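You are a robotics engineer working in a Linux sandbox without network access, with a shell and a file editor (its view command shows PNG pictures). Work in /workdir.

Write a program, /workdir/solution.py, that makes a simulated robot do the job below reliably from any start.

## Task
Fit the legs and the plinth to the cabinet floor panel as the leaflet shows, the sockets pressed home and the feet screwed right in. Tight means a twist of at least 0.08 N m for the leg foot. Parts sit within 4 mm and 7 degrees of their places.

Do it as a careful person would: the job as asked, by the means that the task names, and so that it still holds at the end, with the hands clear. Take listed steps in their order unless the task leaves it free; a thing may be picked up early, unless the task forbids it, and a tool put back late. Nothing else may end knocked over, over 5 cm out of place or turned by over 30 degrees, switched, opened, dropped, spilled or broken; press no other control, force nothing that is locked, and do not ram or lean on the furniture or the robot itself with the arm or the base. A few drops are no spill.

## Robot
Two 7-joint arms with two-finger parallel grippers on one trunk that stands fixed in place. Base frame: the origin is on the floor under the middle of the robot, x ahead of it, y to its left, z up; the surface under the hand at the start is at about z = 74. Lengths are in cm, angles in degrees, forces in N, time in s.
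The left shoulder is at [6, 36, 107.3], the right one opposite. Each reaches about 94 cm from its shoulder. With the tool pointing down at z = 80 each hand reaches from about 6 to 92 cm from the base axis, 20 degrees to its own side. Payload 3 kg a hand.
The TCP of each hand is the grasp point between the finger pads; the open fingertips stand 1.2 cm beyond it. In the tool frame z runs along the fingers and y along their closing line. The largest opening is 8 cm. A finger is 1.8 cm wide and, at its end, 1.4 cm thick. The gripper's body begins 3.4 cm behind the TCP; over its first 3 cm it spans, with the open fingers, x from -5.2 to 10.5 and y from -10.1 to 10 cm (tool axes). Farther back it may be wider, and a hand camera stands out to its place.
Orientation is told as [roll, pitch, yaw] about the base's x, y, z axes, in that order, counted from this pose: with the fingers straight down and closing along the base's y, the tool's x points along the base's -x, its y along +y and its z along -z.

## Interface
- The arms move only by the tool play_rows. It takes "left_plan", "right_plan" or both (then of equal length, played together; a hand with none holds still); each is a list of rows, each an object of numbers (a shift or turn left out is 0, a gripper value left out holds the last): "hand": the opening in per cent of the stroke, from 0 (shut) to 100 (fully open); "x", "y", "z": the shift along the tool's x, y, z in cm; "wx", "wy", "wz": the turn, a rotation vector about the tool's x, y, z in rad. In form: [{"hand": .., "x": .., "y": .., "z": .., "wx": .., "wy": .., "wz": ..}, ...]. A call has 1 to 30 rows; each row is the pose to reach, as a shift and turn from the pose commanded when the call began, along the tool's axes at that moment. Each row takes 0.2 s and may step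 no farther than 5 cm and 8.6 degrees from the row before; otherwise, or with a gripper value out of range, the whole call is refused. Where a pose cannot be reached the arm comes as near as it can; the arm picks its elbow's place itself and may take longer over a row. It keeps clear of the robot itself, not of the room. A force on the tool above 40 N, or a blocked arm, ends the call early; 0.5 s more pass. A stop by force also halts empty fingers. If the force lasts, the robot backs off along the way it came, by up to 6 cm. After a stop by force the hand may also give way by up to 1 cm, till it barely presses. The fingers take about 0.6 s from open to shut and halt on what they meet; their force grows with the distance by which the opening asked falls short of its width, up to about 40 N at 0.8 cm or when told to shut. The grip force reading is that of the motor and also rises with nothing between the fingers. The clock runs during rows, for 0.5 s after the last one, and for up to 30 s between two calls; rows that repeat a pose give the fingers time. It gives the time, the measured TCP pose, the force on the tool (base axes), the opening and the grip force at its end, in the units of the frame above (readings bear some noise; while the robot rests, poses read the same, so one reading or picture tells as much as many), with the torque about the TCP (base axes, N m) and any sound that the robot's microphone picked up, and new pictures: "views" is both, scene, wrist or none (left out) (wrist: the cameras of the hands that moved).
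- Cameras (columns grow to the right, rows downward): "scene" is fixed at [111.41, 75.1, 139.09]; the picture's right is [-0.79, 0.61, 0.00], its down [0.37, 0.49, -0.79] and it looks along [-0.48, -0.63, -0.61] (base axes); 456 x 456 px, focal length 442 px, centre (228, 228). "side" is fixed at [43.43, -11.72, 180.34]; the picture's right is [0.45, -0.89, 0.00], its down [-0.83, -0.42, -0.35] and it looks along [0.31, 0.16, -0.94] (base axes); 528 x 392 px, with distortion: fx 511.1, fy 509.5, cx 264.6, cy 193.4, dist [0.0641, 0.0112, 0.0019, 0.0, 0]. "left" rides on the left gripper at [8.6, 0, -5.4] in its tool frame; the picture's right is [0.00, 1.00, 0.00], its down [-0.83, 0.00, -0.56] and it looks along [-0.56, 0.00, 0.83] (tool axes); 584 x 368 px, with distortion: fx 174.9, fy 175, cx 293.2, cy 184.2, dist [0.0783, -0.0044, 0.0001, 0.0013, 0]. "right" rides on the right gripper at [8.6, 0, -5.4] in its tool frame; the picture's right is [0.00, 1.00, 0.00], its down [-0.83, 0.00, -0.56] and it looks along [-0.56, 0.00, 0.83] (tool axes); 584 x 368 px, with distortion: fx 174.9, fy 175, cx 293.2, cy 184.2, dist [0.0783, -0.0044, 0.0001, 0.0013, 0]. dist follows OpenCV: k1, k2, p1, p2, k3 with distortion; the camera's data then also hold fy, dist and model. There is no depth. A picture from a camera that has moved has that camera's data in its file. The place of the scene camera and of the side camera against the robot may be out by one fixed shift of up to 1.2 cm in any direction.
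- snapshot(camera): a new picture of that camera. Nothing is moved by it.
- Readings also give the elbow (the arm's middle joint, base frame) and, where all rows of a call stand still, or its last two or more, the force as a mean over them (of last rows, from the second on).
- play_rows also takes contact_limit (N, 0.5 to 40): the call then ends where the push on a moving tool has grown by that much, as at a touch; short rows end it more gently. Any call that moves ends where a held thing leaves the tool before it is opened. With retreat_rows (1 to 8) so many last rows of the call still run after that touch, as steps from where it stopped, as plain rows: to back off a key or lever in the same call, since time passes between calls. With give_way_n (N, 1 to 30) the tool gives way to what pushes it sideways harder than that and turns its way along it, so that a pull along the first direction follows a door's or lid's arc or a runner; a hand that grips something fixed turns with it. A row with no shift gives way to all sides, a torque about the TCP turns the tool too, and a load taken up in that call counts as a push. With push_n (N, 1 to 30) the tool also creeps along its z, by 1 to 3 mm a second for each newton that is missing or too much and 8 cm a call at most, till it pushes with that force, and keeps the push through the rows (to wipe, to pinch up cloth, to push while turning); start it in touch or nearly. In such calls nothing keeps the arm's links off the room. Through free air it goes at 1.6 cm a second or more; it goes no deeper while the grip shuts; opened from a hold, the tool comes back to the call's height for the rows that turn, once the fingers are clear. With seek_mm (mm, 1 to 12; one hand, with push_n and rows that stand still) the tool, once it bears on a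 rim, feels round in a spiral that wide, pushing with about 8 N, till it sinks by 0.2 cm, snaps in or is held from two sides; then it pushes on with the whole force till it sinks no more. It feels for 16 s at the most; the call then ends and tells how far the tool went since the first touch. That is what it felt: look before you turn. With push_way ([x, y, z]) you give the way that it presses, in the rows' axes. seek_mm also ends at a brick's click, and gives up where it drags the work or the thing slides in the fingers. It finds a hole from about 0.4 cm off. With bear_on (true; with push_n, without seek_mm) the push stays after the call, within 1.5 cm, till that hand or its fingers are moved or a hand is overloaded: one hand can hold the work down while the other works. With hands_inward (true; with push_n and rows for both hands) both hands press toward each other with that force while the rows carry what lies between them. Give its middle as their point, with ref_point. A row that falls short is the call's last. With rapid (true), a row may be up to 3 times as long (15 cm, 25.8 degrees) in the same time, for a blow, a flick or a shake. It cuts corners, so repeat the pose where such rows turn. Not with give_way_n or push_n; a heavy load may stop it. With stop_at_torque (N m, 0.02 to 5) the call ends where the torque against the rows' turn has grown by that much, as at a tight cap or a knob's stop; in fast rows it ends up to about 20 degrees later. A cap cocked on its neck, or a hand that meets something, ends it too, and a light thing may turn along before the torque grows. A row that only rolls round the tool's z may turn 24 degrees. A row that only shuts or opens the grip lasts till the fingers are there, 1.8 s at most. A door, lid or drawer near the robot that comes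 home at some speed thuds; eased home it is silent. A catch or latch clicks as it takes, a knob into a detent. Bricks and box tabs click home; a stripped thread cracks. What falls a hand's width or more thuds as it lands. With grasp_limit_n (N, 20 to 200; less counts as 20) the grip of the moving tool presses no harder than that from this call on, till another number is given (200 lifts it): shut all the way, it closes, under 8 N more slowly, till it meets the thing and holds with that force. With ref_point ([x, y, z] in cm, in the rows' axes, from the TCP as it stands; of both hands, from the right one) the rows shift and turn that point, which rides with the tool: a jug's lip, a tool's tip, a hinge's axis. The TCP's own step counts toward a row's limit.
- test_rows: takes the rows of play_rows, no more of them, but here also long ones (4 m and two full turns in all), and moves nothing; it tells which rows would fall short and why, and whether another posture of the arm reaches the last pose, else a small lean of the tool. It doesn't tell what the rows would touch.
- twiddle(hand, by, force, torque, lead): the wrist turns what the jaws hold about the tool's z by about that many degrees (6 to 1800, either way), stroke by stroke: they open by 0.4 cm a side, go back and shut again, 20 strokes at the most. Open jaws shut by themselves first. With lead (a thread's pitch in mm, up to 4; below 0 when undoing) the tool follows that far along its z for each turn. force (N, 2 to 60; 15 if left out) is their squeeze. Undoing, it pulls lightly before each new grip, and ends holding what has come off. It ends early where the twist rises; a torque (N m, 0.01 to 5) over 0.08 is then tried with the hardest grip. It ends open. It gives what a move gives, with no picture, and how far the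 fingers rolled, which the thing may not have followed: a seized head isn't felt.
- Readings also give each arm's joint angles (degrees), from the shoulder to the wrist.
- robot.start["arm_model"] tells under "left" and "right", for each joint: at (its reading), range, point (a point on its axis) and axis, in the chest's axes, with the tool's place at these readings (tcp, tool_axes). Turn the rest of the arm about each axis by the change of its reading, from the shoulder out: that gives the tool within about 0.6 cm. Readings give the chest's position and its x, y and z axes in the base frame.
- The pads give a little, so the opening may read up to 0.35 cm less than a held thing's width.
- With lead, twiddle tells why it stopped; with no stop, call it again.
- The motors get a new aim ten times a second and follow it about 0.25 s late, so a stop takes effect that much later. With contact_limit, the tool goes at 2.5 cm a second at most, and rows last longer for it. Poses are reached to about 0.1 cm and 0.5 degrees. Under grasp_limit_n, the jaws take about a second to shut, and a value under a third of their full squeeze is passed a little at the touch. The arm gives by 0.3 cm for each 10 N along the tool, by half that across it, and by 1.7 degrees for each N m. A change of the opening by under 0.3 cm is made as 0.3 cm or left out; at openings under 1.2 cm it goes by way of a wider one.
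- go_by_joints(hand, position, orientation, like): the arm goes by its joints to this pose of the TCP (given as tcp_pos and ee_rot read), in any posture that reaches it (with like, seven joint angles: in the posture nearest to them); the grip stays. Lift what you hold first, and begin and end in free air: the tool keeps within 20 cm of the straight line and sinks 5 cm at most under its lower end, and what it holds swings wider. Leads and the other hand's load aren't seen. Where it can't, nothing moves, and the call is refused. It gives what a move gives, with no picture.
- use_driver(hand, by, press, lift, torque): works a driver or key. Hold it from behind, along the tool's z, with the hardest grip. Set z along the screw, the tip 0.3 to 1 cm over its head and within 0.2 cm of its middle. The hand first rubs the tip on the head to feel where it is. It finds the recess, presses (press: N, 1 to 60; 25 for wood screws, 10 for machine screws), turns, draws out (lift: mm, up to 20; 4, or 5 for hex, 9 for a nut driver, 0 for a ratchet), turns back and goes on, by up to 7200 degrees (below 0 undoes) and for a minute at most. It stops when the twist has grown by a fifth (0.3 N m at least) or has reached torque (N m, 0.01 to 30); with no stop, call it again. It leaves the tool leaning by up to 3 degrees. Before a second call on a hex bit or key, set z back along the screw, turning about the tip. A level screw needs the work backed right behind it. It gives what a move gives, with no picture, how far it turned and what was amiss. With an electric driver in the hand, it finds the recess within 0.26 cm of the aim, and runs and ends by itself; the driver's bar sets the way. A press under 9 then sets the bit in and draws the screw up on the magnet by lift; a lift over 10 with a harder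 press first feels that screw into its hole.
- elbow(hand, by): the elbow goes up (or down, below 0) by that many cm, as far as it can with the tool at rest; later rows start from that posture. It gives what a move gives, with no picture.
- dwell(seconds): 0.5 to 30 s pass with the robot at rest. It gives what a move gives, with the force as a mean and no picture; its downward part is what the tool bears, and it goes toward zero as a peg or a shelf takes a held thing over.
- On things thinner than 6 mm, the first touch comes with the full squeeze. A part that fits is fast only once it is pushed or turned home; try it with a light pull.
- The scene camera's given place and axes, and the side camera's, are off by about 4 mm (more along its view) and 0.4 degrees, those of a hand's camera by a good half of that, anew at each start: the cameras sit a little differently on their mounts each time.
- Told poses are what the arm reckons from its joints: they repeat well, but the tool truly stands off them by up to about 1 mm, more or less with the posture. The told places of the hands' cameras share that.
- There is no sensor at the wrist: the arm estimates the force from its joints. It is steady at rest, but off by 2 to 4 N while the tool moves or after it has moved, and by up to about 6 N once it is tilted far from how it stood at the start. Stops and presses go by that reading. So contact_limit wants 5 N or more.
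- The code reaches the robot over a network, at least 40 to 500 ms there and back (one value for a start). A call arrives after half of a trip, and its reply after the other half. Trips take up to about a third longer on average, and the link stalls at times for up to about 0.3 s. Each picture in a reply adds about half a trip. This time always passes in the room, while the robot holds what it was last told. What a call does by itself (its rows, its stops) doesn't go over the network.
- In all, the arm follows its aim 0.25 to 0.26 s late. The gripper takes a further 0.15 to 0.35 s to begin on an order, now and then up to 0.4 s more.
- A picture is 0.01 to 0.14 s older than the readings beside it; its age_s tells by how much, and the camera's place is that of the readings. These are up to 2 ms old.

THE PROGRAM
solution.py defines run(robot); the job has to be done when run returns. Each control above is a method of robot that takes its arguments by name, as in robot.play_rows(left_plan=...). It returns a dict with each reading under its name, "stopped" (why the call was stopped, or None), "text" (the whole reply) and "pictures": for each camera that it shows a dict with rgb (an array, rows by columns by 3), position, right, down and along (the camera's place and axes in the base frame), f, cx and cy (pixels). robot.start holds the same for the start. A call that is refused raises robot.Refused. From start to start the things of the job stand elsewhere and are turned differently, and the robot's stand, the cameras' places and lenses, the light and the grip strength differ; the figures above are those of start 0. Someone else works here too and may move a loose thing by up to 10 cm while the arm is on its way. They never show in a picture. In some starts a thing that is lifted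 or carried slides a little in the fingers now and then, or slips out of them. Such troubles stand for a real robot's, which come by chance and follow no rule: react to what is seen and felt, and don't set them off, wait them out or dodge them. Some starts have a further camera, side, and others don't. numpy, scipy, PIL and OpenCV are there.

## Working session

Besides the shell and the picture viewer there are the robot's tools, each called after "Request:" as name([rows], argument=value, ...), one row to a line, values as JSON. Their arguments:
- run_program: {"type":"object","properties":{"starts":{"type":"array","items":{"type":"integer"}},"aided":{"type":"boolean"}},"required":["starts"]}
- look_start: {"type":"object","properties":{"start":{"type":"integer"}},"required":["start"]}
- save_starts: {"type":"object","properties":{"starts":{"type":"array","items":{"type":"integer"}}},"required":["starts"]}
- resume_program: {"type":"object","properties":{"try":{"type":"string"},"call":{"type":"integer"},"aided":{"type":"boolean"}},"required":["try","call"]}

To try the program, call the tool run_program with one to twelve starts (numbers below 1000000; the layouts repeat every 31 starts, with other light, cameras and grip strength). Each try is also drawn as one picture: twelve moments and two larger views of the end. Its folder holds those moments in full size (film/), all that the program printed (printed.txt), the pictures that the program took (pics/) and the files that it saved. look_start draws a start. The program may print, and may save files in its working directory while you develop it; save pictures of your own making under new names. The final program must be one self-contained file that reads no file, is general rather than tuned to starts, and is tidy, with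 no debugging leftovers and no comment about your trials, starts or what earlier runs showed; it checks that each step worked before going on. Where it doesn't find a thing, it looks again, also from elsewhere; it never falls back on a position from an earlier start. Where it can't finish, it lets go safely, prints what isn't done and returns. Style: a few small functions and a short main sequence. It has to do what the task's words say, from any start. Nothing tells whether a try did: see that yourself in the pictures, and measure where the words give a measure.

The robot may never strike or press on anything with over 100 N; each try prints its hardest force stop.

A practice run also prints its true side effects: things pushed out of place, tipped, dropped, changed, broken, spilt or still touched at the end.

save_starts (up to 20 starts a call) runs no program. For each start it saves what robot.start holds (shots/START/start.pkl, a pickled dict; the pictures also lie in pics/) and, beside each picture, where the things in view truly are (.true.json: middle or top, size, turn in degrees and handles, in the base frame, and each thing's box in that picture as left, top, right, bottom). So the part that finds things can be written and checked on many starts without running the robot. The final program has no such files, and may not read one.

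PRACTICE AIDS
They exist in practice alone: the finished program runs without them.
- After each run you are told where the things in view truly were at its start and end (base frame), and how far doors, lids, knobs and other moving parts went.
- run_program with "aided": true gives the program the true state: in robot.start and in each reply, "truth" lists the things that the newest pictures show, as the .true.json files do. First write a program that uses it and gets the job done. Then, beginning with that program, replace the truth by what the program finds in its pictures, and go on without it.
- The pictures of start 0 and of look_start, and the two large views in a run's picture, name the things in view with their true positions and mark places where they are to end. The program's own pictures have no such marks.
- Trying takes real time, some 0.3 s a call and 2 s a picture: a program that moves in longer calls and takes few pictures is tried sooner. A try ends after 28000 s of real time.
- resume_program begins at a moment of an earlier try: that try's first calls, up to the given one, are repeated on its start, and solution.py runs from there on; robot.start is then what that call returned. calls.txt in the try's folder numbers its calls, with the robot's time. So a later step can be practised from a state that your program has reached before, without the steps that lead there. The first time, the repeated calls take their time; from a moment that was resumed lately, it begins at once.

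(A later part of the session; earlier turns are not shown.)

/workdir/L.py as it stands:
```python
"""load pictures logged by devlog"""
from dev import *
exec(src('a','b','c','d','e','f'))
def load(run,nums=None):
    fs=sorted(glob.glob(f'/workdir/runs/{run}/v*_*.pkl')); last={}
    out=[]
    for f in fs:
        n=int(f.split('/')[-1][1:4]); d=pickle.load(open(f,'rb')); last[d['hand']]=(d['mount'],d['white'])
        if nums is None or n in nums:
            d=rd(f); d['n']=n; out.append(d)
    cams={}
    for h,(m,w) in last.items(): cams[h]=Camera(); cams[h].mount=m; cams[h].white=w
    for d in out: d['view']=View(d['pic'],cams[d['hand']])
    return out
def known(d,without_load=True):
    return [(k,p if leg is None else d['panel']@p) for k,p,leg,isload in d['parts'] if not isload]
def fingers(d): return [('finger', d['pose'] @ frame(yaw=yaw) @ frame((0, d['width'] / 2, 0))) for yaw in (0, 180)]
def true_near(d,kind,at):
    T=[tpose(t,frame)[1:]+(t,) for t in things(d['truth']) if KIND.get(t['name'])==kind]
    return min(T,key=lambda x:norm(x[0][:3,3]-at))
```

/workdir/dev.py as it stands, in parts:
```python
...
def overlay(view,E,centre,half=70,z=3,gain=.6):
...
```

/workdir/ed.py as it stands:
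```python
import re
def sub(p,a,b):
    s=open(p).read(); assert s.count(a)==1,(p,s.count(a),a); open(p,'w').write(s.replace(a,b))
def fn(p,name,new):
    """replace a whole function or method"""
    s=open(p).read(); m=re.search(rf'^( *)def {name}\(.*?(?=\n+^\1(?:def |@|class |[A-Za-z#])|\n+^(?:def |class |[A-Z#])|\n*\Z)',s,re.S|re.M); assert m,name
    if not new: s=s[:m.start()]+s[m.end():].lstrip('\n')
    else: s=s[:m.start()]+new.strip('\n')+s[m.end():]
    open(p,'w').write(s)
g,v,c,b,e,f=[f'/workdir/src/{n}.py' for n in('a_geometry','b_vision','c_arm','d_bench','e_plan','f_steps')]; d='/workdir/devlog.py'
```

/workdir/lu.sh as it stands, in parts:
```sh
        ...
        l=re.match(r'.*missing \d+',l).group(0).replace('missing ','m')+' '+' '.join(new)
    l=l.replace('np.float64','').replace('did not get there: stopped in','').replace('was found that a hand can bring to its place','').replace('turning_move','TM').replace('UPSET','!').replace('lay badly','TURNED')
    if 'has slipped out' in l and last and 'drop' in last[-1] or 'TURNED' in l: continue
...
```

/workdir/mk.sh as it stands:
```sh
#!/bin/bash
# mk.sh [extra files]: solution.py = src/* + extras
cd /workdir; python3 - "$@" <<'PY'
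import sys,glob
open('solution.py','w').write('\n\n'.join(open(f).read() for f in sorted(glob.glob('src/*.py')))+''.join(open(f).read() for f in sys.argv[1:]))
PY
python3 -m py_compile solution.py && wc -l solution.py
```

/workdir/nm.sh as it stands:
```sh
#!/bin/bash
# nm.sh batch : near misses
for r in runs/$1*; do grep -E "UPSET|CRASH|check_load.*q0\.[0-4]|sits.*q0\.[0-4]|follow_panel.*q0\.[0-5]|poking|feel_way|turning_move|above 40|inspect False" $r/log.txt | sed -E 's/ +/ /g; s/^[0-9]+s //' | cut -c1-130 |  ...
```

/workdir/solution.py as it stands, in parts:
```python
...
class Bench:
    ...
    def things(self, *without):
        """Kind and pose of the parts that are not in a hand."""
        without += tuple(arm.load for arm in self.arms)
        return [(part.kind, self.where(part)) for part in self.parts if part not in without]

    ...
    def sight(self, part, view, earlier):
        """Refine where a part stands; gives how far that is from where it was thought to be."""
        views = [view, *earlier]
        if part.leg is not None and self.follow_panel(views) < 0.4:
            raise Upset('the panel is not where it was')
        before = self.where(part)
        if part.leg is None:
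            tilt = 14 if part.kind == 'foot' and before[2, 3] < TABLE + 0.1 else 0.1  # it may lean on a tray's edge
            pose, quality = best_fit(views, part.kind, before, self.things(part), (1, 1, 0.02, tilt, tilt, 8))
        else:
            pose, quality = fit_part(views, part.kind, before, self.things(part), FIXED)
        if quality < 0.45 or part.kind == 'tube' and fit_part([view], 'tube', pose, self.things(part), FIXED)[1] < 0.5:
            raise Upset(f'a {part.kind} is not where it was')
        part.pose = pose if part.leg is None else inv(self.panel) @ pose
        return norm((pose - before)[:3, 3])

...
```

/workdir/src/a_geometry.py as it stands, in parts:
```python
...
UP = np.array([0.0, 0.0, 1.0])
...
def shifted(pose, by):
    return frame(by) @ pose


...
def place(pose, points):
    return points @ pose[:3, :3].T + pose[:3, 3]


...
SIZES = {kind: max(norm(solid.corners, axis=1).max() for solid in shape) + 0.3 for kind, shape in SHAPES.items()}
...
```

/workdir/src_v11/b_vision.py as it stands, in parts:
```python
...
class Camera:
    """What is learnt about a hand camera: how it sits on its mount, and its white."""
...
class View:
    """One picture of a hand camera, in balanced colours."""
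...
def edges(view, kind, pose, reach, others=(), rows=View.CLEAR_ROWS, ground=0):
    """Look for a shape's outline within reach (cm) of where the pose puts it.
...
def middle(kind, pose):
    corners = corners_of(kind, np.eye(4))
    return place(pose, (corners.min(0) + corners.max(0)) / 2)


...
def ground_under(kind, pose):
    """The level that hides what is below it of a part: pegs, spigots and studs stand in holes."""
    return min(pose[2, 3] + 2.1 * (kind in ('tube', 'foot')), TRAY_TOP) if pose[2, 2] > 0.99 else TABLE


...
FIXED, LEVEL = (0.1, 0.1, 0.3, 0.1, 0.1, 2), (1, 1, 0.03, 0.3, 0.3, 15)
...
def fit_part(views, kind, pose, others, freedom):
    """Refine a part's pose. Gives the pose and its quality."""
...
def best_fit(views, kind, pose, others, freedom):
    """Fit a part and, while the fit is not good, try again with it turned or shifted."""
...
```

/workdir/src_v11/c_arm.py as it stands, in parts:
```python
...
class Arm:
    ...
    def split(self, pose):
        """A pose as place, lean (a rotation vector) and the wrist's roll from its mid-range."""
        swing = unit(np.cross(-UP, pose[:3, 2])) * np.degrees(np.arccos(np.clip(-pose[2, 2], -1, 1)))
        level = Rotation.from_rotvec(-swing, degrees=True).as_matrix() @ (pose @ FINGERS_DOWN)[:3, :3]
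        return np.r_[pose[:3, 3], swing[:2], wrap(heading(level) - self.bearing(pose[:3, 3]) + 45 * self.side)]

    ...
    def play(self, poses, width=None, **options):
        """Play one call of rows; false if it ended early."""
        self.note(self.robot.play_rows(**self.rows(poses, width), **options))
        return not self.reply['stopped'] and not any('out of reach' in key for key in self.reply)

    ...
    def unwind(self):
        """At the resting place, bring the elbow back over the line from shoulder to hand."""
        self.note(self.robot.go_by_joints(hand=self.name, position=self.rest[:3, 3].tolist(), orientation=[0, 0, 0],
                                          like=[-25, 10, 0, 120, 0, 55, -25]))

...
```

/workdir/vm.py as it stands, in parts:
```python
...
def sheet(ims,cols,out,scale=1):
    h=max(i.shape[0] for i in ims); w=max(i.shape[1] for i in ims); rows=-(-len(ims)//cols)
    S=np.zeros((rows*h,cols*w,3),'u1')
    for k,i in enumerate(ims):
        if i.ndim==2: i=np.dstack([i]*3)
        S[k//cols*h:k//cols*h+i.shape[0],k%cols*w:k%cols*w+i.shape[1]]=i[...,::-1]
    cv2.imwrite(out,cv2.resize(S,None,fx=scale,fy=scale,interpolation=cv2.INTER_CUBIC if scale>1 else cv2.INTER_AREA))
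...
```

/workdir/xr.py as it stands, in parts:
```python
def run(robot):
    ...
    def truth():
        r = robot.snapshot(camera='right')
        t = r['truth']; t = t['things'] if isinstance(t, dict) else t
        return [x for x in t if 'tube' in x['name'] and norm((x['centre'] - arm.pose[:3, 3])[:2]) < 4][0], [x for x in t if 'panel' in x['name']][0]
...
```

```bash
cd /workdir; ./nm.sh 060 | head -40; grep -h "sink h" runs/060_start70[0-3]/log.txt | awk '{print $4}' | sed 's/h//' | awk '$1>0.1 && $1<3' | tr '\n' ' ' | cut -c1-900; echo; grep -E "^[0-9]+s #[0-9]+ (next_move|turning_move|slide_panel|UPSET|search|put_back|sight)" runs/060_start704/log.txt | sed -E 's/ +/ /g; s/(socket|foot|clip|plinth)\[[^]]*\](L[0-9]+)? ?//g' | cut -c1-200 | sed -n 12,60p
```

```text
701 #408 check_load v96 foot q0.42 w5.25 err[-0.07 0.02 0.01] yaw-0.0 lean0.3/1
704 #137 feel_way h0.05
704 #192 UPSET the left hand did not get there: stopped in row 6 (left hand): the held thing left the tool must_go <- travel
704 #236 turning_move left pick lean 0 grip 4.0 to [67.62 18.32 77.4 ] over 90 lean 0
704 #251 UPSET a tube lay badly fit_parts <- fit_parts <- assemble
704 #295 turning_move left pick lean 40 grip 3.5 to [63.86 58.98 73.96] over 0 lean 50
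704 #312 UPSET a tube lay badly fit_parts <- fit_parts <- assemble
704 #362 UPSET a tube is not where it was sight
704 #410 UPSET a tube is not where it was sight
705 #308 feel_way h10.90
705 #331 poking_move none
705 #357 poking_move left 13.5 lean 36 slack 1.8 roll -30 at [76.85 14.88 79.64]
0.86 0.87 0.98 1.03 0.36 0.46 2.18 0.42 0.98 2.22 0.42 0.90 0.90 0.91 0.89 2.31 2.35 2.24 2.38 0.47 0.33 0.18 2.00 0.19 0.46 0.85 0.86 0.94 0.96 2.13 0.31 0.35 2.28 2.35 0.51 2.19 0.42 0.34 0.96 0.96 0.86 0.91 0.28 0.38 0.41 2.10 0.38 2.28 0.43 

201s #102 sight v30 moved 0.07 err[ 0.06 -0.05 0.05] yaw-0.8 lean0.0/0
205s #104 sight v31 moved 0.04 err[ 0.04 -0.02 0.05] yaw-0.9 lean0.0/0
230s #120 next_move socket [67.89 42.04 76.4 ] -> leg 1 left tilt 12 cost 3.2
234s #122 sight v34 moved 0.05 err[ 0.04 -0.09 0.05] yaw-0.2 lean0.0/0
237s #124 sight v35 moved 0.02 err[ 0.05 -0.07 0.05] yaw-0.4 lean0.0/0
286s #144 next_move tube [ 84.09 -23.34 74.38] -> leg 2 right tilt 0 cost 2.1
302s #150 sight v39 moved 0.05 err[ 0.1 0.01 -0.02] yaw-6.5 lean0.0/0
304s #152 sight v40 moved 0.02 err[ 0.08 0.02 -0.02] yaw-5.3 lean0.0/0
351s #182 next_move tube [58.89 21.16 76.2 ] -> leg 0 left tilt 0 cost 0.0
364s #187 sight v44 moved 0.09 err[ 0.2 -0.08 -0.09] yaw-0.6 lean0.0/0
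374s #192 UPSET the left hand did not get there: stopped in row 6 (left hand): the held thing left the tool must_go <- travel
478s #236 search v60 missing 0 tube[ 82.3 -11.5 80.2] tube[ 85. -29.3 80.2] tube[ 83.2 -17.4 80.2] tube[74.3 7.7 77.3]L90
478s #236 next_move none
478s #236 turning_move left pick lean 0 grip 4.0 to [67.62 18.32 77.4 ] over 90 lean 0
516s #240 sight v62 moved 0.01 err[ 0.07 -0.15 -0.13] yaw-28.8 lean89.7/90
519s #242 sight v63 moved 0.05 err[ 0.12 -0.13 -0.13] yaw-29.1 lean89.7/90
540s #251 UPSET a tube lay badly fit_parts <- fit_parts <- assemble
645s #295 search v79 missing 0 tube[ 82.3 -11.5 80.2] tube[ 85. -29.3 80.2] tube[ 83.2 -17.4 80.2] tube[67.6 12.5 77.3]L90
645s #295 next_move none
645s #295 turning_move left pick lean 40 grip 3.5 to [63.86 58.98 73.96] over 0 lean 50
676s #300 sight v81 moved 0.01 err[ 0.12 -0.08 -0.12] yaw-12.1 lean89.6/90
679s #302 sight v82 moved 0.02 err[ 0.12 -0.08 -0.12] yaw-12.1 lean89.6/90
705s #312 put_back tube[63.6 59.1 79.8]y-37t0
705s #312 UPSET a tube lay badly fit_parts <- fit_parts <- assemble
807s #357 search v98 missing 0 tube[ 82.3 -11.5 80.2] tube[ 85. -29.3 80.2] tube[ 83.2 -17.4 80.2] tube[63.8 59. 79.8]
807s #357 next_move tube [63.76 58.98 74. ] -> leg 0 left tilt 0 cost 0.5
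836s #362 UPSET a tube is not where it was sight
935s #405 search v116 missing 0 tube[ 82.3 -11.5 80.2] tube[ 85. -29.3 80.2] tube[ 83.2 -17.4 80.2] tube[63.8 59. 79.8]
935s #405 next_move tube [63.77 59. 74. ] -> leg 0 left tilt 12 cost 1.5
965s #410 UPSET a tube is not where it was sight
1068s #456 search v134 missing 0 tube[ 82.3 -11.5 80.2] tube[ 85. -29.3 80.2] tube[ 83.2 -17.4 80.2] tube[63.8 59. 79.8]
1068s #456 next_move tube [63.76 58.98 74. ] -> leg 0 left tilt 12 cost 2.1
1099s #461 sight v136 moved 0.07 err[ 0.09 -0.12 -0. ] yaw18.2 lean0.0/0
1101s #463 sight v137 moved 0.02 err[ 0.1 -0.11 -0. ] yaw19.2 lean0.0/0
1142s #488 next_move tube [ 85. -29.27 74.38] -> leg 1 right tilt 12 cost 0.7
1156s #494 sight v142 moved 0.04 err[-0.02 -0.03 -0.02] yaw-5.5 lean0.0/0
1158s #496 sight v143 moved 0.00 err[-0.02 -0.03 -0.02] yaw-4.4 lean0.0/0
1186s #514 next_move tube [ 83.17 -17.41 74.37] -> leg 2 right tilt 0 cost 0.4
1193s #518 sight v148 moved 0.05 err[ 0.06 0.04 -0.03] yaw-8.6 lean0.1/0
1194s #520 sight v149 moved 0.01 err[ 0.06 0.03 -0.03] yaw-7.3 lean0.1/0
1228s #541 next_move tube [ 82.27 -11.48 74.38] -> leg 3 right tilt 12 cost 0.7
1235s #545 sight v154 moved 0.05 err[ 0.04 0.07 -0.02] yaw-6.3 lean0.0/0
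1237s #547 sight v155 moved 0.01 err[ 0.04 0.08 -0.02] yaw-5.0 lean0.0/0
1270s #568 next_move clip [75.95 33.11 76.4 ] -> leg 1 left tilt 0 cost 0.5
1280s #573 sight v159 moved 0.05 err[ 0.05 -0.05 0. ] yaw-1.0 lean0.0/0
1283s #575 sight v160 moved 0.02 err[ 0.04 -0.02 -0. ] yaw-0.4 lean0.0/0
1305s #588 next_move clip [75.87 42.17 76.4 ] -> leg 0 left tilt 8 cost 2.4
1312s #591 sight v163 moved 0.03 err[ 0.05 -0.06 0. ] yaw-0.7 lean0.0/0
1316s #593 sight v164 moved 0.06 err[ 0.02 -0.12 -0. ] yaw-1.1 lean0.0/0
```

```bash
cd /workdir && python3 - <<'EOF'
import ast
for run in ('060_start703','060_start705'):
    last=None
    for l in open(f'runs/{run}/truth.txt'):
        n,t,r=l.split(' ',2); P=[x for x in ast.literal_eval(r) if x[0]=='panel']
        if P and (last is None or abs(P[0][2]-last[2])>=2 or abs(P[0][1][0]-last[1][0])+abs(P[0][1][1]-last[1][1])>.6): print(run,n,t,P[0]); last=P[0]
EOF
grep -n "def pull_needed" -B12 -A22 src/e_plan.py
```

```text
060_start703 1 1.8 ('panel', [72.4, 9.3, 74.9], -95.0, 0)
060_start703 75 145.5 ('panel', [68.0, 9.6, 74.9], -93.0, 0)
060_start703 137 239.2 ('panel', [67.4, 9.7, 74.9], -93.0, 0)
060_start703 412 787.4 ('panel', [66.3, 10.8, 74.9], -101.0, 0)
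060_start703 432 1050.8 ('panel', [66.1, 10.7, 74.9], -103.0, 0)
060_start703 444 1187.8 ('panel', [66.5, 10.2, 74.9], -106.0, 0)
060_start705 1 2.1 ('panel', [73.8, 8.2, 74.9], -90.0, 0)
060_start705 75 157.7 ('panel', [68.5, 8.6, 74.9], -89.0, 0)
060_start705 134 255.6 ('panel', [68.1, 8.8, 74.9], -89.0, 0)
060_start705 340 620.9 ('panel', [66.0, 9.3, 74.9], -87.0, 0)
163-    """The arm and the poses that push a fitted clip's tab round by a turn, if any hand gets at it."""
164-    moves, way = [], np.sign(turn)
165-    tab_end = np.array([3.62, -way, 0.8])
166-    arc = [bench.where(clip) @ frame(place(frame(yaw=yaw), tab_end)) for yaw in np.linspace(-10 * way, turn, 4)]
167-    for arm in bench.arms:
168-        rate = rater(bench, arm, -ROOM, 3, [clip])
169-        moves += [(cost + max(rate(at @ poke) for at in arc), arm, [at @ poke for at in arc])
170-                  for poke, cost in pokes(way)]
171-    cost, *move = min(moves, key=lambda move: move[0])
172-    return move if cost < 9 else None
173-
174-
175:def pull_needed(bench):
176-    """The shift toward the robot that the panel needs for upright hands to reach all of the work."""
177-    spots = [seat('foot', leg, 21) for leg in range(4)] + [seat('plinth', 0, 18)]
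178-
179-    def slack(pull):
180-        poses = [shifted(bench.panel, (-pull, 0, 0)) @ spot @ FINGERS_DOWN for spot in spots]
181-        return min(max(arm.slack(pose) for arm in bench.arms) for pose in poses)
182-    return -next((pull for pull in np.arange(0, 15, 0.25) if slack(pull) > (1.5 if pull < 4.5 else 0.8)), 0), 0, 0
183-
184-
185-def free_shift(bench, by):
186-    """As much of a shift as keeps the panel clear of other things and its legs over the table."""
187-    loose = [(part.kind, part.pose) for part in bench.parts if part.leg is None]
188-    heights, rim = bench.MAP.heights(loose, 0.3, bench.ground), points_of('panel')
189-    leading = rim[rim @ bench.panel[:3, :3].T @ unit(np.array(by)) > 11]
190-
191-    def free(shift):
192-        panel = shifted(bench.panel, shift)
193-        borne = bench.table[bench.MAP.cells(place(panel, np.array([(LEGS[2][0] - 1, 0, 0)])))].all()
194-        return borne and bench.clearance(heights, place(panel, leading)) > -0.1
195-    return max(itertools.takewhile(free, np.linspace((0, 0, 0), by, 19)), key=norm, default=np.zeros(3))
196-
197-
```

```bash
cd /workdir && grep -E "#(39[0-9]|40[0-9]|41[0-9]) " runs/060_start703/log.txt | cut -c1-250 | tail -12; cat > h87.py <<'EOF'
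from L import *
ims=[]
for run,n in [a.split(':') for a in sys.argv[1:]]:
    n=int(n); D=load(run,[n-1,n]); d=D[1]; views=[x['view'] for x in D[::-1]]
    K=known(d); me=min([x for x in K if x[0]=='tube'],key=lambda x:norm(x[1][:2,3]-d['pose'][:2,3])); oth=[x for x in K if x is not me]
    pose,q=best_fit(views,'tube',me[1],oth,(1,1,.02,.1,.1,8)); q1=fit_part(views[:1],'tube',pose,oth,FIXED)[1]
    print(run,n,pose[:3,3],round(q,2),round(q1,2))
    for v in views: ims.append(overlay(v,[edges(v,'tube',pose,.2,oth,ground=ground_under('tube',pose))],middle('tube',pose),half=70,z=3))
sheet(ims,3,'o.png',1)
EOF
OMP_NUM_THREADS=1 python3 h87.py 060_start704:100 060_start704:118 060_start704:136
```

```text
658s #404 inspect True foot 3 tube[57.3  1.3 82. ]y-31t0 socket[57.3  1.3 76.5]y-93t0 foot[57.3  1.3 89. ]y-53t0
662s #405 travel right [ 56. -53. 104.] [-7.1, -1.4, -11.8, 125.1, -0.4, 56.4, -18.6]
667s #408 follow_panel v98 q0.89 err[-0.15 -0.23  0.01] yaw0.4 lean0.0/0
667s #408 sight v98 moved 0.07 err[-0.07 -0.15 -0.06] yaw-0.0 lean0.0/0
735s #411     go {'by': 900, 'force': 15, 'lead': 4, 'torque': 0.2} [75.05, 18.06, 89.28] F [0.7, -1.0, 0.5] w 6.66  {'fingers rolled': 900.0, 'strokes': 7}
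787s #412     go {'by': 900, 'force': 15, 'lead': 4, 'torque': 0.2} [75.23, 18.05, 88.76] F [-0.9, -1.1, -1.3] w 6.7 the twist at the wrist rose to the torque  {'fingers rolled': 555.0, 'strokes': 6}
789s #413     grip {} [75.22, 18.05, 88.75] F [-1.0, -1.3, -1.2] w 8.0  
790s #415 follow_panel v99 q0.98 err[-0.16 -0.15  0.01] yaw-0.0 lean0.0/0
790s #415 sits v99 foot 0 q0.76 err[-0.12 -0.15  0.01] yaw0.0 lean0.0/0
790s #415 inspect True foot 0 tube[75.3 17.9 82. ]y-103t0 clip[76.1 17.8 79.1]y-101t0 socket[75.3 17.9 76.6]y-101t0 foot[75.3 18.  87.4]y-63t0
794s #417 follow_panel v100 q0.88 err[-0.24 -0.12  0.01] yaw0.0 lean0.0/0
794s #417 sight v100 moved 0.04 err[-0.13  0.03 -0.02] yaw-0.0 lean0.0/0
060_start704 100 [63.72 59.01 74.  ] 0.58 0.41
060_start704 118 [63.82 58.99 74.  ] 0.6 0.45
060_start704 136 [63.69 58.98 74.  ] 0.59 0.52
```

View /workdir/o.png

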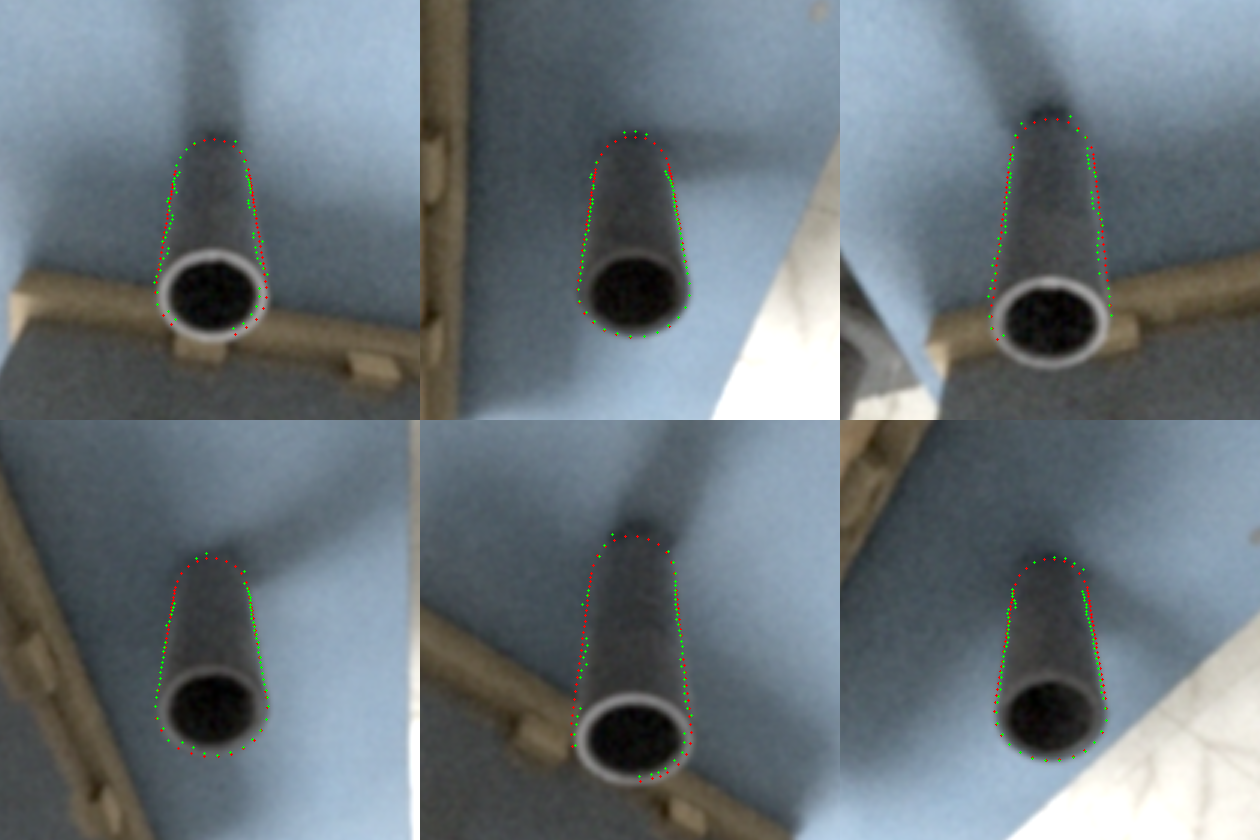

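```bash
cd /workdir; cat > h88.py <<'EOF'
"""single-view tube check in sight: present, and taken as standing 3..10 cm from where it is (moved)"""
from L import *
FS=sorted(glob.glob('runs/04[4-7]*/v*_approach.pkl')+glob.glob('runs/05[23]*/v*_approach.pkl')+glob.glob('runs/060*/v*_approach.pkl')+glob.glob('runs/03[67]*/v*_approach.pkl'))
rng=np.random.default_rng(1); P=[];A=[]
for f in FS:
    d=pickle.load(open(f,'rb')); K=known(d)
    if not K or d['load']: continue
    tip=d['pose'][:3,3]
    me=min(K,key=lambda x:norm(place(x[1],np.array([0,0,SIZES[x[0]]-1.5]))-tip+(0,0,6)))
    if me[0]!='tube' or norm(place(me[1],9*UP)[:2]-tip[:2])>1.5: continue
    try: T,t=true_near(d,'tube',me[1][:3,3])
    except ValueError: continue
    d=rd(f); cam=Camera(); cam.mount=d['mount']; cam.white=d['white']; v=View(d['pic'],cam); oth=[x for x in K if x is not me]
    q=fit_part([v],'tube',fit_part([v],'tube',me[1],oth,(.3,.3,.02,.1,.1,2))[0],oth,FIXED)[1]
    if norm(t['centre']-place(me[1],5.8*UP))<.6: P.append((round(q,2),f[5:-13]))
    else: print('really moved',f[5:-13],round(q,2),t['centre']-place(me[1],5.8*UP))
    a=rng.uniform(0,6.28); ghost=shifted(me[1],rng.uniform(2,6)*np.array([np.cos(a),np.sin(a),0]))
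    if min([norm((ghost-x[1])[:2,3]) for x in oth if x[0]=='tube']+[9])>2.5:
        A.append((round(fit_part([v],'tube',fit_part([v],'tube',ghost,oth,(1,1,.02,.1,.1,8))[0],oth,FIXED)[1],2),f[5:-13]))
print(len(P),sorted(P)[:12]); print(len(A),np.percentile([a[0] for a in A],[50,75,90,95,99]))
EOF
time OMP_NUM_THREADS=1 python3 h88.py | sed 's/np.float64//g'; grep -n "^def best_fit" -A14 src/b_vision.py
```

```text
really moved 037_start417/v331 0.08 [ 7.29 -5.5   0.03]
604 [(np.float32(0.39), '060_start704/v118'), (np.float32(0.43), '060_start704/v100'), (np.float32(0.47), '060_start704/v136'), (np.float32(0.55), '060_start704/v137'), (np.float32(0.57), '037_start417/v267'), (np.float32(0.58), '037_start405/v277'), (np.float32(0.59), '036_start405/v240'), (np.float32(0.6), '036_start405/v241'), (np.float32(0.61), '036_start405/v205'), (np.float32(0.62), '036_start405/v206'), (np.float32(0.64), '037_start405/v278'), (np.float32(0.67), '037_start418/v195')]
579 [0.13 0.19 0.31 0.39 0.51]
400:def best_fit(views, kind, pose, others, freedom):
401-    """Fit a part and, while the fit is not good, try again with it turned or shifted."""
402-    yaws = {'socket': (13, -13, 26, -26, 60, -60), 'clip': range(15, 360, 15), 'plinth': ()}.get(kind, (13, -13))
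403-    steps = [(0, 1.5, 0), (0, -1.5, 0)] if kind == 'plinth' else np.kron(np.eye(3)[:2], [[0.4], [-0.4]])
404-    best = fit_part(views, kind, pose, others, freedom)
405-    for changes in ([frame(yaw=yaw) for yaw in yaws], [frame(step) for step in steps]):
406-        for start in [best[0] @ change for change in changes]:
407-            if 0.2 < best[1] < 0.85:
408-                other = fit_part(views, kind, start, others, freedom)
409-                best = other if other[1] > best[1] + 0.02 else best
410-    return best
411-
412-
413-def any_way_round(views, kind, pose, others):
414-    """Unless a part's pose fits well, fit it afresh from all the ways it could lie there."""
real	0m22.840s
user	0m19.815s
sys	0m0.308s
```

```bash
cd /workdir && python3 - <<'EOF'
from ed import *
sub(b,"self.things(part), FIXED)[1] < 0.5:","self.things(part), FIXED)[1] < 0.4:")
EOF
./mk.sh && cp solution.py clean_061.py && diff clean_054.py clean_061.py; awk 'length>120' solution.py | wc -l; python3 -m pyflakes solution.py 2>&1 | head
```

```text
1693 solution.py
143a144
>     'ends': [rod(1.48, (0.05, 2.15), sides=6), rod((1.6, 1.42), (11.4, 11.6)), rod(1.28, (11.59, 11.6), rim=True)],
978c979
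<         if quality < 0.45 or part.kind == 'tube' and fit_part([view], 'tube', pose, self.things(part), FIXED)[1] < 0.5:
---
>         if quality < 0.45 or part.kind == 'tube' and fit_part([view], 'tube', pose, self.things(part), FIXED)[1] < 0.4:
1357c1358
<     play, slides = (0.06, 0.1, 0.15, 0.1, 0.7, 0.2), np.arange(0, 2.5, 0.3)
---
>     play, slides = (0.06, 0.1, 0.15, 0.1, 0.7, 0.2), np.arange(0, 3.7 if kind == 'tube' else 2.5, 0.3)
1367c1368
<     if kind == 'tube':
---
>     if kind == 'tube':  # only its ends tell how far it has slid, and only its spigot how it is turned
1369,1371c1370,1373
<         starts = [raised(pose, -slid) @ frame(yaw=turn) for slid in slides[::2] for turn in range(0, 60, 12)]
<         end = best('spigot', starts, (0.1, 0.1, 0.3, 0, 0, 8), None)[0]
<         pose = raised(pose, (end - pose)[2, 3]) @ frame(yaw=heading(end) - heading(pose))
---
>         starts = [raised(pose, -slid) @ frame(yaw=turn) for slid in slides[::2] for turn in (0, 30)]
>         pose = raised(pose, (best('ends', starts, (0.1, 0.1, 0.3, 0, 0, 8), None)[0] - pose)[2, 3])
>         starts = [pose @ frame(yaw=turn) for turn in range(0, 60, 12)]
>         pose = pose @ frame(yaw=heading(best('spigot', starts, (0.1, 0.1, 0.05, 0, 0, 8), None)[0]) - heading(pose))
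1512,1513c1514,1516
<     """Lower the tube; while it bears on the socket, turn it to and fro till the spigot drops in."""
<     for sweep in (9, -18, 40, -40, -22):
---
>     """Try the tube on the socket, turned a little farther to either side each time, till the spigot drops in."""
>     for pose in [arm.turned(angle) for angle in sorted(np.arange(-28, 32, 3.5), key=abs)]:
>         arm.go(raised(arm.pose, -arm.over(pose)), pose, step=0.8)
1515,1521c1518,1520
<             break
<         angles = np.linspace(0, sweep, int(abs(sweep) / 1.5) + 1)
<         arm.press(6, [arm.turned(angle) for angle in angles], stop_at_torque=0.15)
<         if arm.reply['stopped']:
<             arm.go(arm.turned(-2 * np.sign(sweep)))
<     arm.press(12)
<     return arm.over(origin) < 1.2
---
>             arm.press(12)
>             return True
>     return False
0
python3.13: No module named pyflakes
```

Request:
run_program(starts=[612,613,614,615,616,617])

```text
start 612: the program ran to its end; ended at 1335 s after 473 calls; force stops 0; side effects: none; picture: runs/061_start612/film.png
truly, at the start (base frame, cm): cabinet floor panel middle [73.8, 8.2, 74.9], turned -90.0 degrees; leg tube middle [84.3, -13.7, 80.2], turned -96.0 degrees; leg tube middle [83.6, -19.7, 80.2], turned -96.0 degrees; leg tube middle [83.0, -25.6, 80.2], turned -96.0 degrees; leg tube middle [82.3, -31.6, 80.2], turned -96.0 degrees; plinth clip middle [81.2, 37.6, 77.1], turned -98.0 degrees; plinth clip middle [79.9, 28.7, 77.1], turned -98.0 degrees; plinth middle [74.9, 45.7, 83.6], turned -8.0 degrees; leg socket middle [64.5, 40.0, 77.1], turned -98.0 degrees; leg foot middle [65.5, -15.6, 76.1], turned -96.0 degrees; leg socket middle [63.2, 31.1, 77.1], turned -98.0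 degrees; leg foot middle [64.2, -35.1, 75.8], turned -58.0 degrees; leg socket middle [72.4, 38.9, 77.1], turned -98.0 degrees; leg foot middle [74.4, -16.6, 76.1], turned -96.0 degrees; leg socket middle [71.1, 30.0, 77.1], turned -98.0 degrees; leg foot middle [73.3, -26.5, 76.1], turned -96.0 degrees
truly, at the end (base frame, cm): cabinet floor panel middle [67.8, 8.8, 74.9], turned -89.0 degrees; leg tube middle [58.2, -0.1, 82.0], turned -92.0 degrees; leg tube middle [58.0, 17.5, 82.0], turned -92.0 degrees; leg tube middle [75.2, 17.7, 82.0], turned -90.0 degrees; leg tube middle [75.4, 0.1, 82.0], turned -91.0 degrees; plinth clip middle [76.0, 17.7, 79.1], turned -89.0 degrees; plinth clip middle [76.2, 0.1, 79.1], turned -89.0 degrees; plinth middle [79.5, 9.0, 83.0], turned -89.0 degrees; leg socket middle [75.2, 17.7, 76.5], turned -89.0 degrees; leg foot middle [75.2, 17.7, 87.4], turned -67.0 degrees; leg socket middle [58.2, -0.1, 76.6], turned -89.0 degrees; leg foot middle [58.2, -0.1, 87.4], turned -121.0 degrees; leg socket middle [75.4, 0.1, 76.5], turned -89.0 degrees; leg foot middle [75.4, 0.1, 87.4], turned -85.0 degrees; leg socket middle [58.0, 17.5, 76.5], turned -89.0 degrees; leg foot middle [58.0, 17.5, 87.4], turned -70.0 degrees
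The legs and the plinth are fitted.

start 613: the program ran to its end; ended at 1235 s after 488 calls; force stops 0; side effects: none; picture: runs/061_start613/film.png
truly, at the start (base frame, cm): cabinet floor panel middle [72.7, 14.1, 74.9], turned -88.0 degrees; leg tube middle [82.7, -6.1, 80.2], turned -89.0 degrees; leg tube middle [82.8, -12.1, 80.2], turned -89.0 degrees; leg tube middle [82.8, -18.1, 80.2], turned -89.0 degrees; leg tube middle [82.9, -24.1, 80.2], turned -89.0 degrees; plinth clip middle [81.8, 45.3, 77.1], turned -106.0 degrees; plinth clip middle [79.4, 36.7, 77.1], turned -106.0 degrees; plinth middle [76.6, 54.1, 83.6], turned -16.0 degrees; leg socket middle [65.5, 49.9, 77.1], turned -106.0 degrees; leg foot middle [64.2, -10.3, 76.1], turned -89.0 degrees; leg socket middle [63.1, 41.2, 77.1], turned -106.0 degrees; leg foot middle [64.4, -20.3, 76.1], turned -89.0 degrees; leg socket middle [73.2, 47.7, 77.1], turned -106.0 degrees; leg foot middle [73.2, -10.2, 76.1], turned -89.0 degrees; leg socket middle [70.8, 39.1, 77.1], turned -106.0 degrees; leg foot middle [75.7, -29.5, 75.7], turned 54.0 degrees
truly, at the end (base frame, cm): cabinet floor panel middle [68.9, 14.5, 74.9], turned -88.0 degrees; leg tube middle [59.6, 5.3, 82.0], turned -30.0 degrees; leg tube middle [58.9, 22.9, 82.0], turned -90.0 degrees; leg tube middle [76.1, 23.5, 82.0], turned -88.0 degrees; leg tube middle [76.7, 5.9, 82.0], turned -90.0 degrees; plinth clip middle [76.9, 23.6, 79.1], turned -88.0 degrees; plinth clip middle [77.6, 6.0, 79.1], turned -88.0 degrees; plinth middle [80.6, 14.9, 83.0], turned -88.0 degrees; leg socket middle [76.1, 23.5, 76.5], turned -88.0 degrees; leg foot middle [76.1, 23.5, 87.4], turned -58.0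 degrees; leg socket middle [59.6, 5.3, 76.6], turned -88.0 degrees; leg foot middle [76.7, 5.9, 87.4], turned -73.0 degrees; leg socket middle [76.8, 5.9, 76.5], turned 92.0 degrees; leg foot middle [58.9, 22.9, 87.4], turned -76.0 degrees; leg socket middle [58.9, 22.9, 76.6], turned -88.0 degrees; leg foot middle [59.6, 5.3, 87.4], turned 147.0 degrees
The legs and the plinth are fitted.

start 614: the program ran to its end; ended at 1694 s after 648 calls; force stops 0; side effects: none; picture: runs/061_start614/film.png
truly, at the start (base frame, cm): cabinet floor panel middle [69.4, 17.5, 74.9], turned -90.0 degrees; leg tube middle [85.6, -2.1, 80.2], turned -91.0 degrees; leg tube middle [85.5, -8.1, 80.2], turned -91.0 degrees; leg tube middle [85.4, -14.1, 80.2], turned -91.0 degrees; leg tube middle [85.3, -20.1, 80.2], turned -91.0 degrees; plinth clip middle [76.9, 50.2, 77.1], turned -88.0 degrees; plinth clip middle [77.2, 41.2, 77.1], turned -88.0 degrees; plinth middle [69.2, 57.0, 83.6], turned 2.0 degrees; leg socket middle [60.0, 49.5, 77.1], turned -88.0 degrees; leg foot middle [67.1, -5.7, 76.1], turned -91.0 degrees; leg socket middle [60.4, 40.5, 77.1], turned -88.0 degrees; leg foot middle [66.9, -15.7, 76.1], turned -91.0 degrees; leg socket middle [68.0, 49.8, 77.1], turned -88.0 degrees; leg foot middle [76.1, -5.9, 76.1], turned -91.0 degrees; leg socket middle [68.4, 40.8, 77.1], turned -88.0 degrees; leg foot middle [75.9, -15.9, 76.1], turned -91.0 degrees
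truly, at the end (base frame, cm): cabinet floor panel middle [68.7, 17.6, 74.9], turned -90.0 degrees; leg tube middle [58.9, 8.9, 82.0], turned -93.0 degrees; leg tube middle [59.1, 26.5, 82.0], turned -92.0 degrees; leg tube middle [76.1, 8.7, 82.0], turned -90.0 degrees; leg tube middle [76.3, 26.3, 82.0], turned 150.0 degrees; plinth clip middle [77.1, 26.4, 79.1], turned -90.0 degrees; plinth clip middle [76.9, 8.7, 79.1], turned -90.0 degrees; plinth middle [80.5, 17.6, 83.1], turned -90.0 degrees; leg socket middle [76.3, 26.3, 76.6], turned -90.0 degrees; leg foot middle [76.2, 26.3, 87.4], turned -76.0 degrees; leg socket middle [59.1, 26.5, 76.5], turned -90.0 degrees; leg foot middle [59.1, 26.5, 87.4], turned -66.0 degrees; leg socket middle [76.2, 8.7, 76.6], turned 90.0 degrees; leg foot middle [58.9, 8.9, 87.4], turned -80.0 degrees; leg socket middle [59.0, 8.9, 76.6], turned -90.0 degrees; leg foot middle [76.1, 8.7, 87.4], turned -74.0 degrees
Trouble: the right hand did not get there: stopped in row 14 (right hand): the held thing left the tool.
Trouble: a tube lay badly.
Trouble: a tube lay badly.
The legs and the plinth are fitted.

start 615: the program ran to its end; ended at 1397 s after 486 calls; force stops 1, the hardest at 40 N; side effects: none; picture: runs/061_start615/film.png
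truly, at the start (base frame, cm): cabinet floor panel middle [72.6, 19.0, 74.9], turned -91.0 degrees; leg tube middle [84.2, -0.8, 80.2], turned -92.0 degrees; leg tube middle [84.0, -6.8, 80.2], turned -92.0 degrees; leg tube middle [83.7, -12.8, 80.2], turned -92.0 degrees; leg tube middle [83.5, -18.8, 80.2], turned -92.0 degrees; plinth clip middle [79.0, 49.0, 77.1], turned -101.0 degrees; plinth clip middle [77.3, 40.2, 77.1], turned -101.0 degrees; plinth middle [73.2, 57.4, 83.6], turned -11.0 degrees; leg socket middle [62.5, 52.3, 77.1], turned -101.0 degrees; leg foot middle [65.6, -4.0, 76.1], turned -92.0 degrees; leg socket middle [60.7, 43.5, 77.1], turned -101.0 degrees; leg foot middle [65.2, -14.0, 76.1], turned -92.0 degrees; leg socket middle [70.3, 50.7, 77.1], turned -101.0 degrees; leg foot middle [74.6, -4.4, 76.1], turned -92.0 degrees; leg socket middle [68.6, 41.9, 77.1], turned -101.0 degrees; leg foot middle [74.2, -14.4, 76.1], turned -92.0 degrees
truly, at the end (base frame, cm): cabinet floor panel middle [70.6, 19.3, 74.9], turned -89.0 degrees; leg tube middle [61.0, 10.3, 82.0], turned -92.0 degrees; leg tube middle [60.8, 27.9, 82.0], turned -91.0 degrees; leg tube middle [78.2, 10.5, 82.0], turned -91.0 degrees; leg tube middle [78.0, 28.1, 82.0], turned -92.0 degrees; plinth clip middle [78.9, 28.1, 79.1], turned -90.0 degrees; plinth clip middle [79.1, 10.5, 79.1], turned -90.0 degrees; plinth middle [82.6, 19.3, 83.0], turned -89.0 degrees; leg socket middle [78.0, 28.1, 76.5], turned -89.0 degrees; leg foot middle [78.2, 10.5, 87.4], turned -78.0 degrees; leg socket middle [61.0, 10.3, 76.6], turned -89.0 degrees; leg foot middle [78.0, 28.1, 87.4], turned -52.0 degrees; leg socket middle [78.2, 10.5, 76.6], turned 91.0 degrees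; leg foot middle [60.8, 27.9, 87.4], turned -65.0 degrees; leg socket middle [60.8, 27.9, 76.5], turned -89.0 degrees; leg foot middle [61.0, 10.3, 87.4], turned -63.0 degrees
The legs and the plinth are fitted.

start 616: the program ran to its end; ended at 2690 s after 1164 calls; force stops 1, the hardest at 49 N; side effects: none; picture: runs/061_start616/film.png
truly, at the start (base frame, cm): cabinet floor panel middle [71.1, 7.0, 74.9], turned -89.0 degrees; leg tube middle [84.5, -11.3, 80.2], turned -89.0 degrees; leg tube middle [84.6, -17.3, 80.2], turned -89.0 degrees; leg tube middle [84.6, -23.3, 80.2], turned -89.0 degrees; leg tube middle [84.7, -29.3, 80.2], turned -89.0 degrees; plinth clip middle [81.9, 37.4, 77.1], turned -92.0 degrees; plinth clip middle [81.6, 28.4, 77.1], turned -92.0 degrees; plinth middle [74.7, 44.7, 83.6], turned -2.0 degrees; leg socket middle [65.0, 38.0, 77.1], turned -92.0 degrees; leg foot middle [66.1, -15.5, 76.1], turned -89.0 degrees; leg socket middle [64.7, 29.0, 77.1], turned -92.0 degrees; leg foot middle [66.2, -25.5, 76.1], turned -89.0 degrees; leg socket middle [73.0, 37.7, 77.1], turned -92.0 degrees; leg foot middle [75.1, -15.4, 76.1], turned -89.0 degrees; leg socket middle [72.7, 28.7, 77.1], turned -92.0 degrees; leg foot middle [75.2, -25.4, 76.1], turned -89.0 degrees
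truly, at the end (base frame, cm): cabinet floor panel middle [66.0, 7.9, 74.9], turned -88.0 degrees; leg tube middle [56.0, 16.3, 82.0], turned -88.0 degrees; leg tube middle [73.8, -0.7, 82.0], turned -87.0 degrees; leg tube middle [63.9, -42.1, 75.9], turned -34.0 degrees; leg tube middle [73.2, 16.9, 82.0], turned -88.0 degrees; plinth clip middle [74.1, 16.9, 79.1], turned -87.0 degrees; plinth clip middle [74.7, -0.7, 79.1], turned -92.0 degrees; plinth middle [74.7, 44.7, 83.6], turned -2.0 degrees; leg socket middle [56.6, -1.3, 76.5], turned 92.0 degrees; leg foot middle [73.2, 16.9, 89.0], turned -57.0 degrees; leg socket middle [73.8, -0.7, 76.5], turned 92.0 degrees; leg foot middle [66.2, -25.5, 76.1], turned -89.0 degrees; leg socket middle [73.2, 16.9, 76.5], turned 92.0 degrees; leg foot middle [67.4, -36.2, 76.6], turned -32.0 degrees; leg socket middle [56.0, 16.3, 76.6], turned -88.0 degrees; leg foot middle [75.2, -25.4, 76.1], turned -89.0 degrees
Trouble: the left hand did not get there: stopped in row 6 (left hand): the held thing left the tool.
Trouble: a foot did not go into its place.
Trouble: a tube lay badly.
Trouble: the right hand did not get there: stopped in row 5 (right hand): the held thing left the tool.
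Trouble: the right hand did not get there: stopped in row 8 (right hand): the held thing left the tool.
Trouble: a tube lay badly.
Trouble: a tube lay badly.
Trouble: a tube lay badly.
Trouble: a tube lay badly.
Trouble: the hand met something on its way down to a tube.
Not done: 1 x tube, 2 x clip, 4 x foot, 1 x plinth.

start 617: the program ran to its end; ended at 2124 s after 830 calls; force stops 0; side effects: none; picture: runs/061_start617/film.png
truly, at the start (base frame, cm): cabinet floor panel middle [74.0, 8.0, 74.9], turned -90.0 degrees; leg tube middle [83.2, -11.3, 80.2], turned -93.0 degrees; leg tube middle [82.8, -17.3, 80.2], turned -93.0 degrees; leg tube middle [82.5, -23.3, 80.2], turned -93.0 degrees; leg tube middle [82.1, -29.3, 80.2], turned -93.0 degrees; plinth clip middle [80.1, 37.8, 77.1], turned -99.0 degrees; plinth clip middle [78.7, 29.0, 77.1], turned -99.0 degrees; plinth middle [74.0, 46.0, 83.6], turned -9.0 degrees; leg socket middle [63.5, 40.5, 77.1], turned -99.0 degrees; leg foot middle [64.5, -14.3, 76.1], turned -93.0 degrees; leg socket middle [62.1, 31.6, 77.1], turned -99.0 degrees; leg foot middle [71.7, -34.7, 75.8], turned -14.0 degrees; leg socket middle [71.4, 39.2, 77.1], turned -99.0 degrees; leg foot middle [73.5, -14.8, 76.1], turned -93.0 degrees; leg socket middle [70.0, 30.4, 77.1], turned -99.0 degrees; leg foot middle [72.9, -24.8, 76.1], turned -93.0 degrees
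truly, at the end (base frame, cm): cabinet floor panel middle [68.0, 8.3, 74.9], turned -89.0 degrees; leg tube middle [58.4, -0.6, 82.0], turned -91.0 degrees; leg tube middle [58.2, 16.9, 82.0], turned -92.0 degrees; leg tube middle [75.4, 17.1, 82.0], turned -92.0 degrees; leg tube middle [75.5, -0.5, 82.0], turned -92.0 degrees; plinth clip middle [76.3, 17.1, 79.1], turned -89.0 degrees; plinth clip middle [76.4, -0.5, 79.1], turned -90.0 degrees; plinth middle [79.8, 8.3, 83.0], turned -90.0 degrees; leg socket middle [58.4, -0.6, 76.6], turned 91.0 degrees; leg foot middle [75.4, 17.1, 87.4], turned -63.0 degrees; leg socket middle [58.2, 16.9, 76.6], turned -89.0 degrees; leg foot middle [58.4, -0.6, 87.4], turned -60.0 degrees; leg socket middle [75.4, 17.1, 76.5], turned 91.0 degrees; leg foot middle [75.5, -0.5, 87.4], turned -77.0 degrees; leg socket middle [75.5, -0.5, 76.5], turned -89.0 degrees; leg foot middle [58.2, 16.9, 87.4], turned -65.0 degrees
Trouble: the left hand did not get there: stopped in row 5 (left hand): the held thing left the tool.
Trouble: a socket lay badly.
Trouble: a socket lay badly.
Trouble: the right hand did not get there: stopped in row 11 (right hand): the held thing left the tool.
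Trouble: a tube lay badly.
Trouble: a tube lay badly.
The legs and the plinth are fitted.
```

```bash
cd /workdir; awk '{printf "%s:%d:%s ", $1,$2,$4} END{print ""}' runs/061_start616/calls.txt | sed 's/play_rows/p/g; s/snapshot/S/g; s/go_by_joints/J/g' | tr ' ' '\n' | awk -F: '$2>740 && $2<1080' | tr '\n' ' ' | fold -w 220; echo; ls runs/061_start616/pics | grep png | awk -F_ '$1>420 && $1<680' | sed 's/.png//; s/_left/l/; s/_right/r/' | tr '\n' ' '
```

```text
360:742:p 361:743:p 362:744:S 363:746:p 364:747:S 365:748:p 366:751:p 367:753:p 368:755:p 369:758:p 370:758:S 371:761:p 372:763:p 373:765:p 374:767:p 375:769:p 376:771:p 377:771:S 378:775:p 379:777:J 380:781:p 381:781:S 
382:785:p 383:785:S 384:789:p 385:789:S 386:793:p 387:793:S 388:798:p 389:801:p 390:802:J 391:806:p 392:808:p 393:808:S 394:812:p 395:812:S 396:816:p 397:816:S 398:820:p 399:820:S 400:827:p 401:827:S 402:829:p 403:830:S 
404:831:p 405:834:p 406:836:p 407:838:p 408:841:p 409:841:S 410:843:p 411:845:p 412:846:p 413:849:p 414:850:p 415:851:p 416:853:p 417:854:p 418:855:S 419:860:p 420:861:J 421:865:p 422:865:S 423:869:p 424:869:S 425:870:p 
426:873:p 427:875:p 428:877:p 429:880:p 430:880:S 431:883:p 432:885:p 433:886:p 434:888:p 435:891:p 436:908:p 437:910:p 438:912:p 439:913:p 440:914:p 441:915:p 442:916:p 443:918:p 444:918:S 445:919:p 446:921:p 447:923:p 
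448:924:p 449:927:p 450:937:p 451:939:p 452:940:p 453:942:p 454:943:p 455:944:p 456:945:p 457:946:S 458:947:p 459:949:p 460:951:p 461:952:p 462:955:p 463:972:p 464:975:p 465:976:p 466:977:p 467:978:p 468:980:p 469:981:p 
470:984:p 471:985:p 472:987:p 473:990:p 474:992:J 475:995:p 476:996:S 477:999:p 478:1000:S 479:1004:p 480:1004:S 481:1009:p 482:1013:p 483:1013:S 484:1016:p 485:1016:S 486:1019:p 487:1019:S 488:1022:p 489:1023:S 490:1027
:p 491:1027:S 492:1032:p 493:1034:p 494:1035:J 495:1039:p 496:1039:S 497:1042:p 498:1042:S 499:1045:p 500:1046:S 501:1050:p 502:1050:S 503:1065:p 504:1070:p 505:1070:S 506:1074:p 507:1074:S 508:1078:p 509:1078:S 
423l 428r 430r 432r 434r 440l 442l 444l 446l 449l 451l 457l 466l 470r 472r 479r 494r 507r 527l 529l 531l 534l 536l 538l 540l 543l 548r 550r 552r 554r 557r 559r 561r 564r 567r 569r 571r 573r 578l 585l 587l 646l 648l 
```

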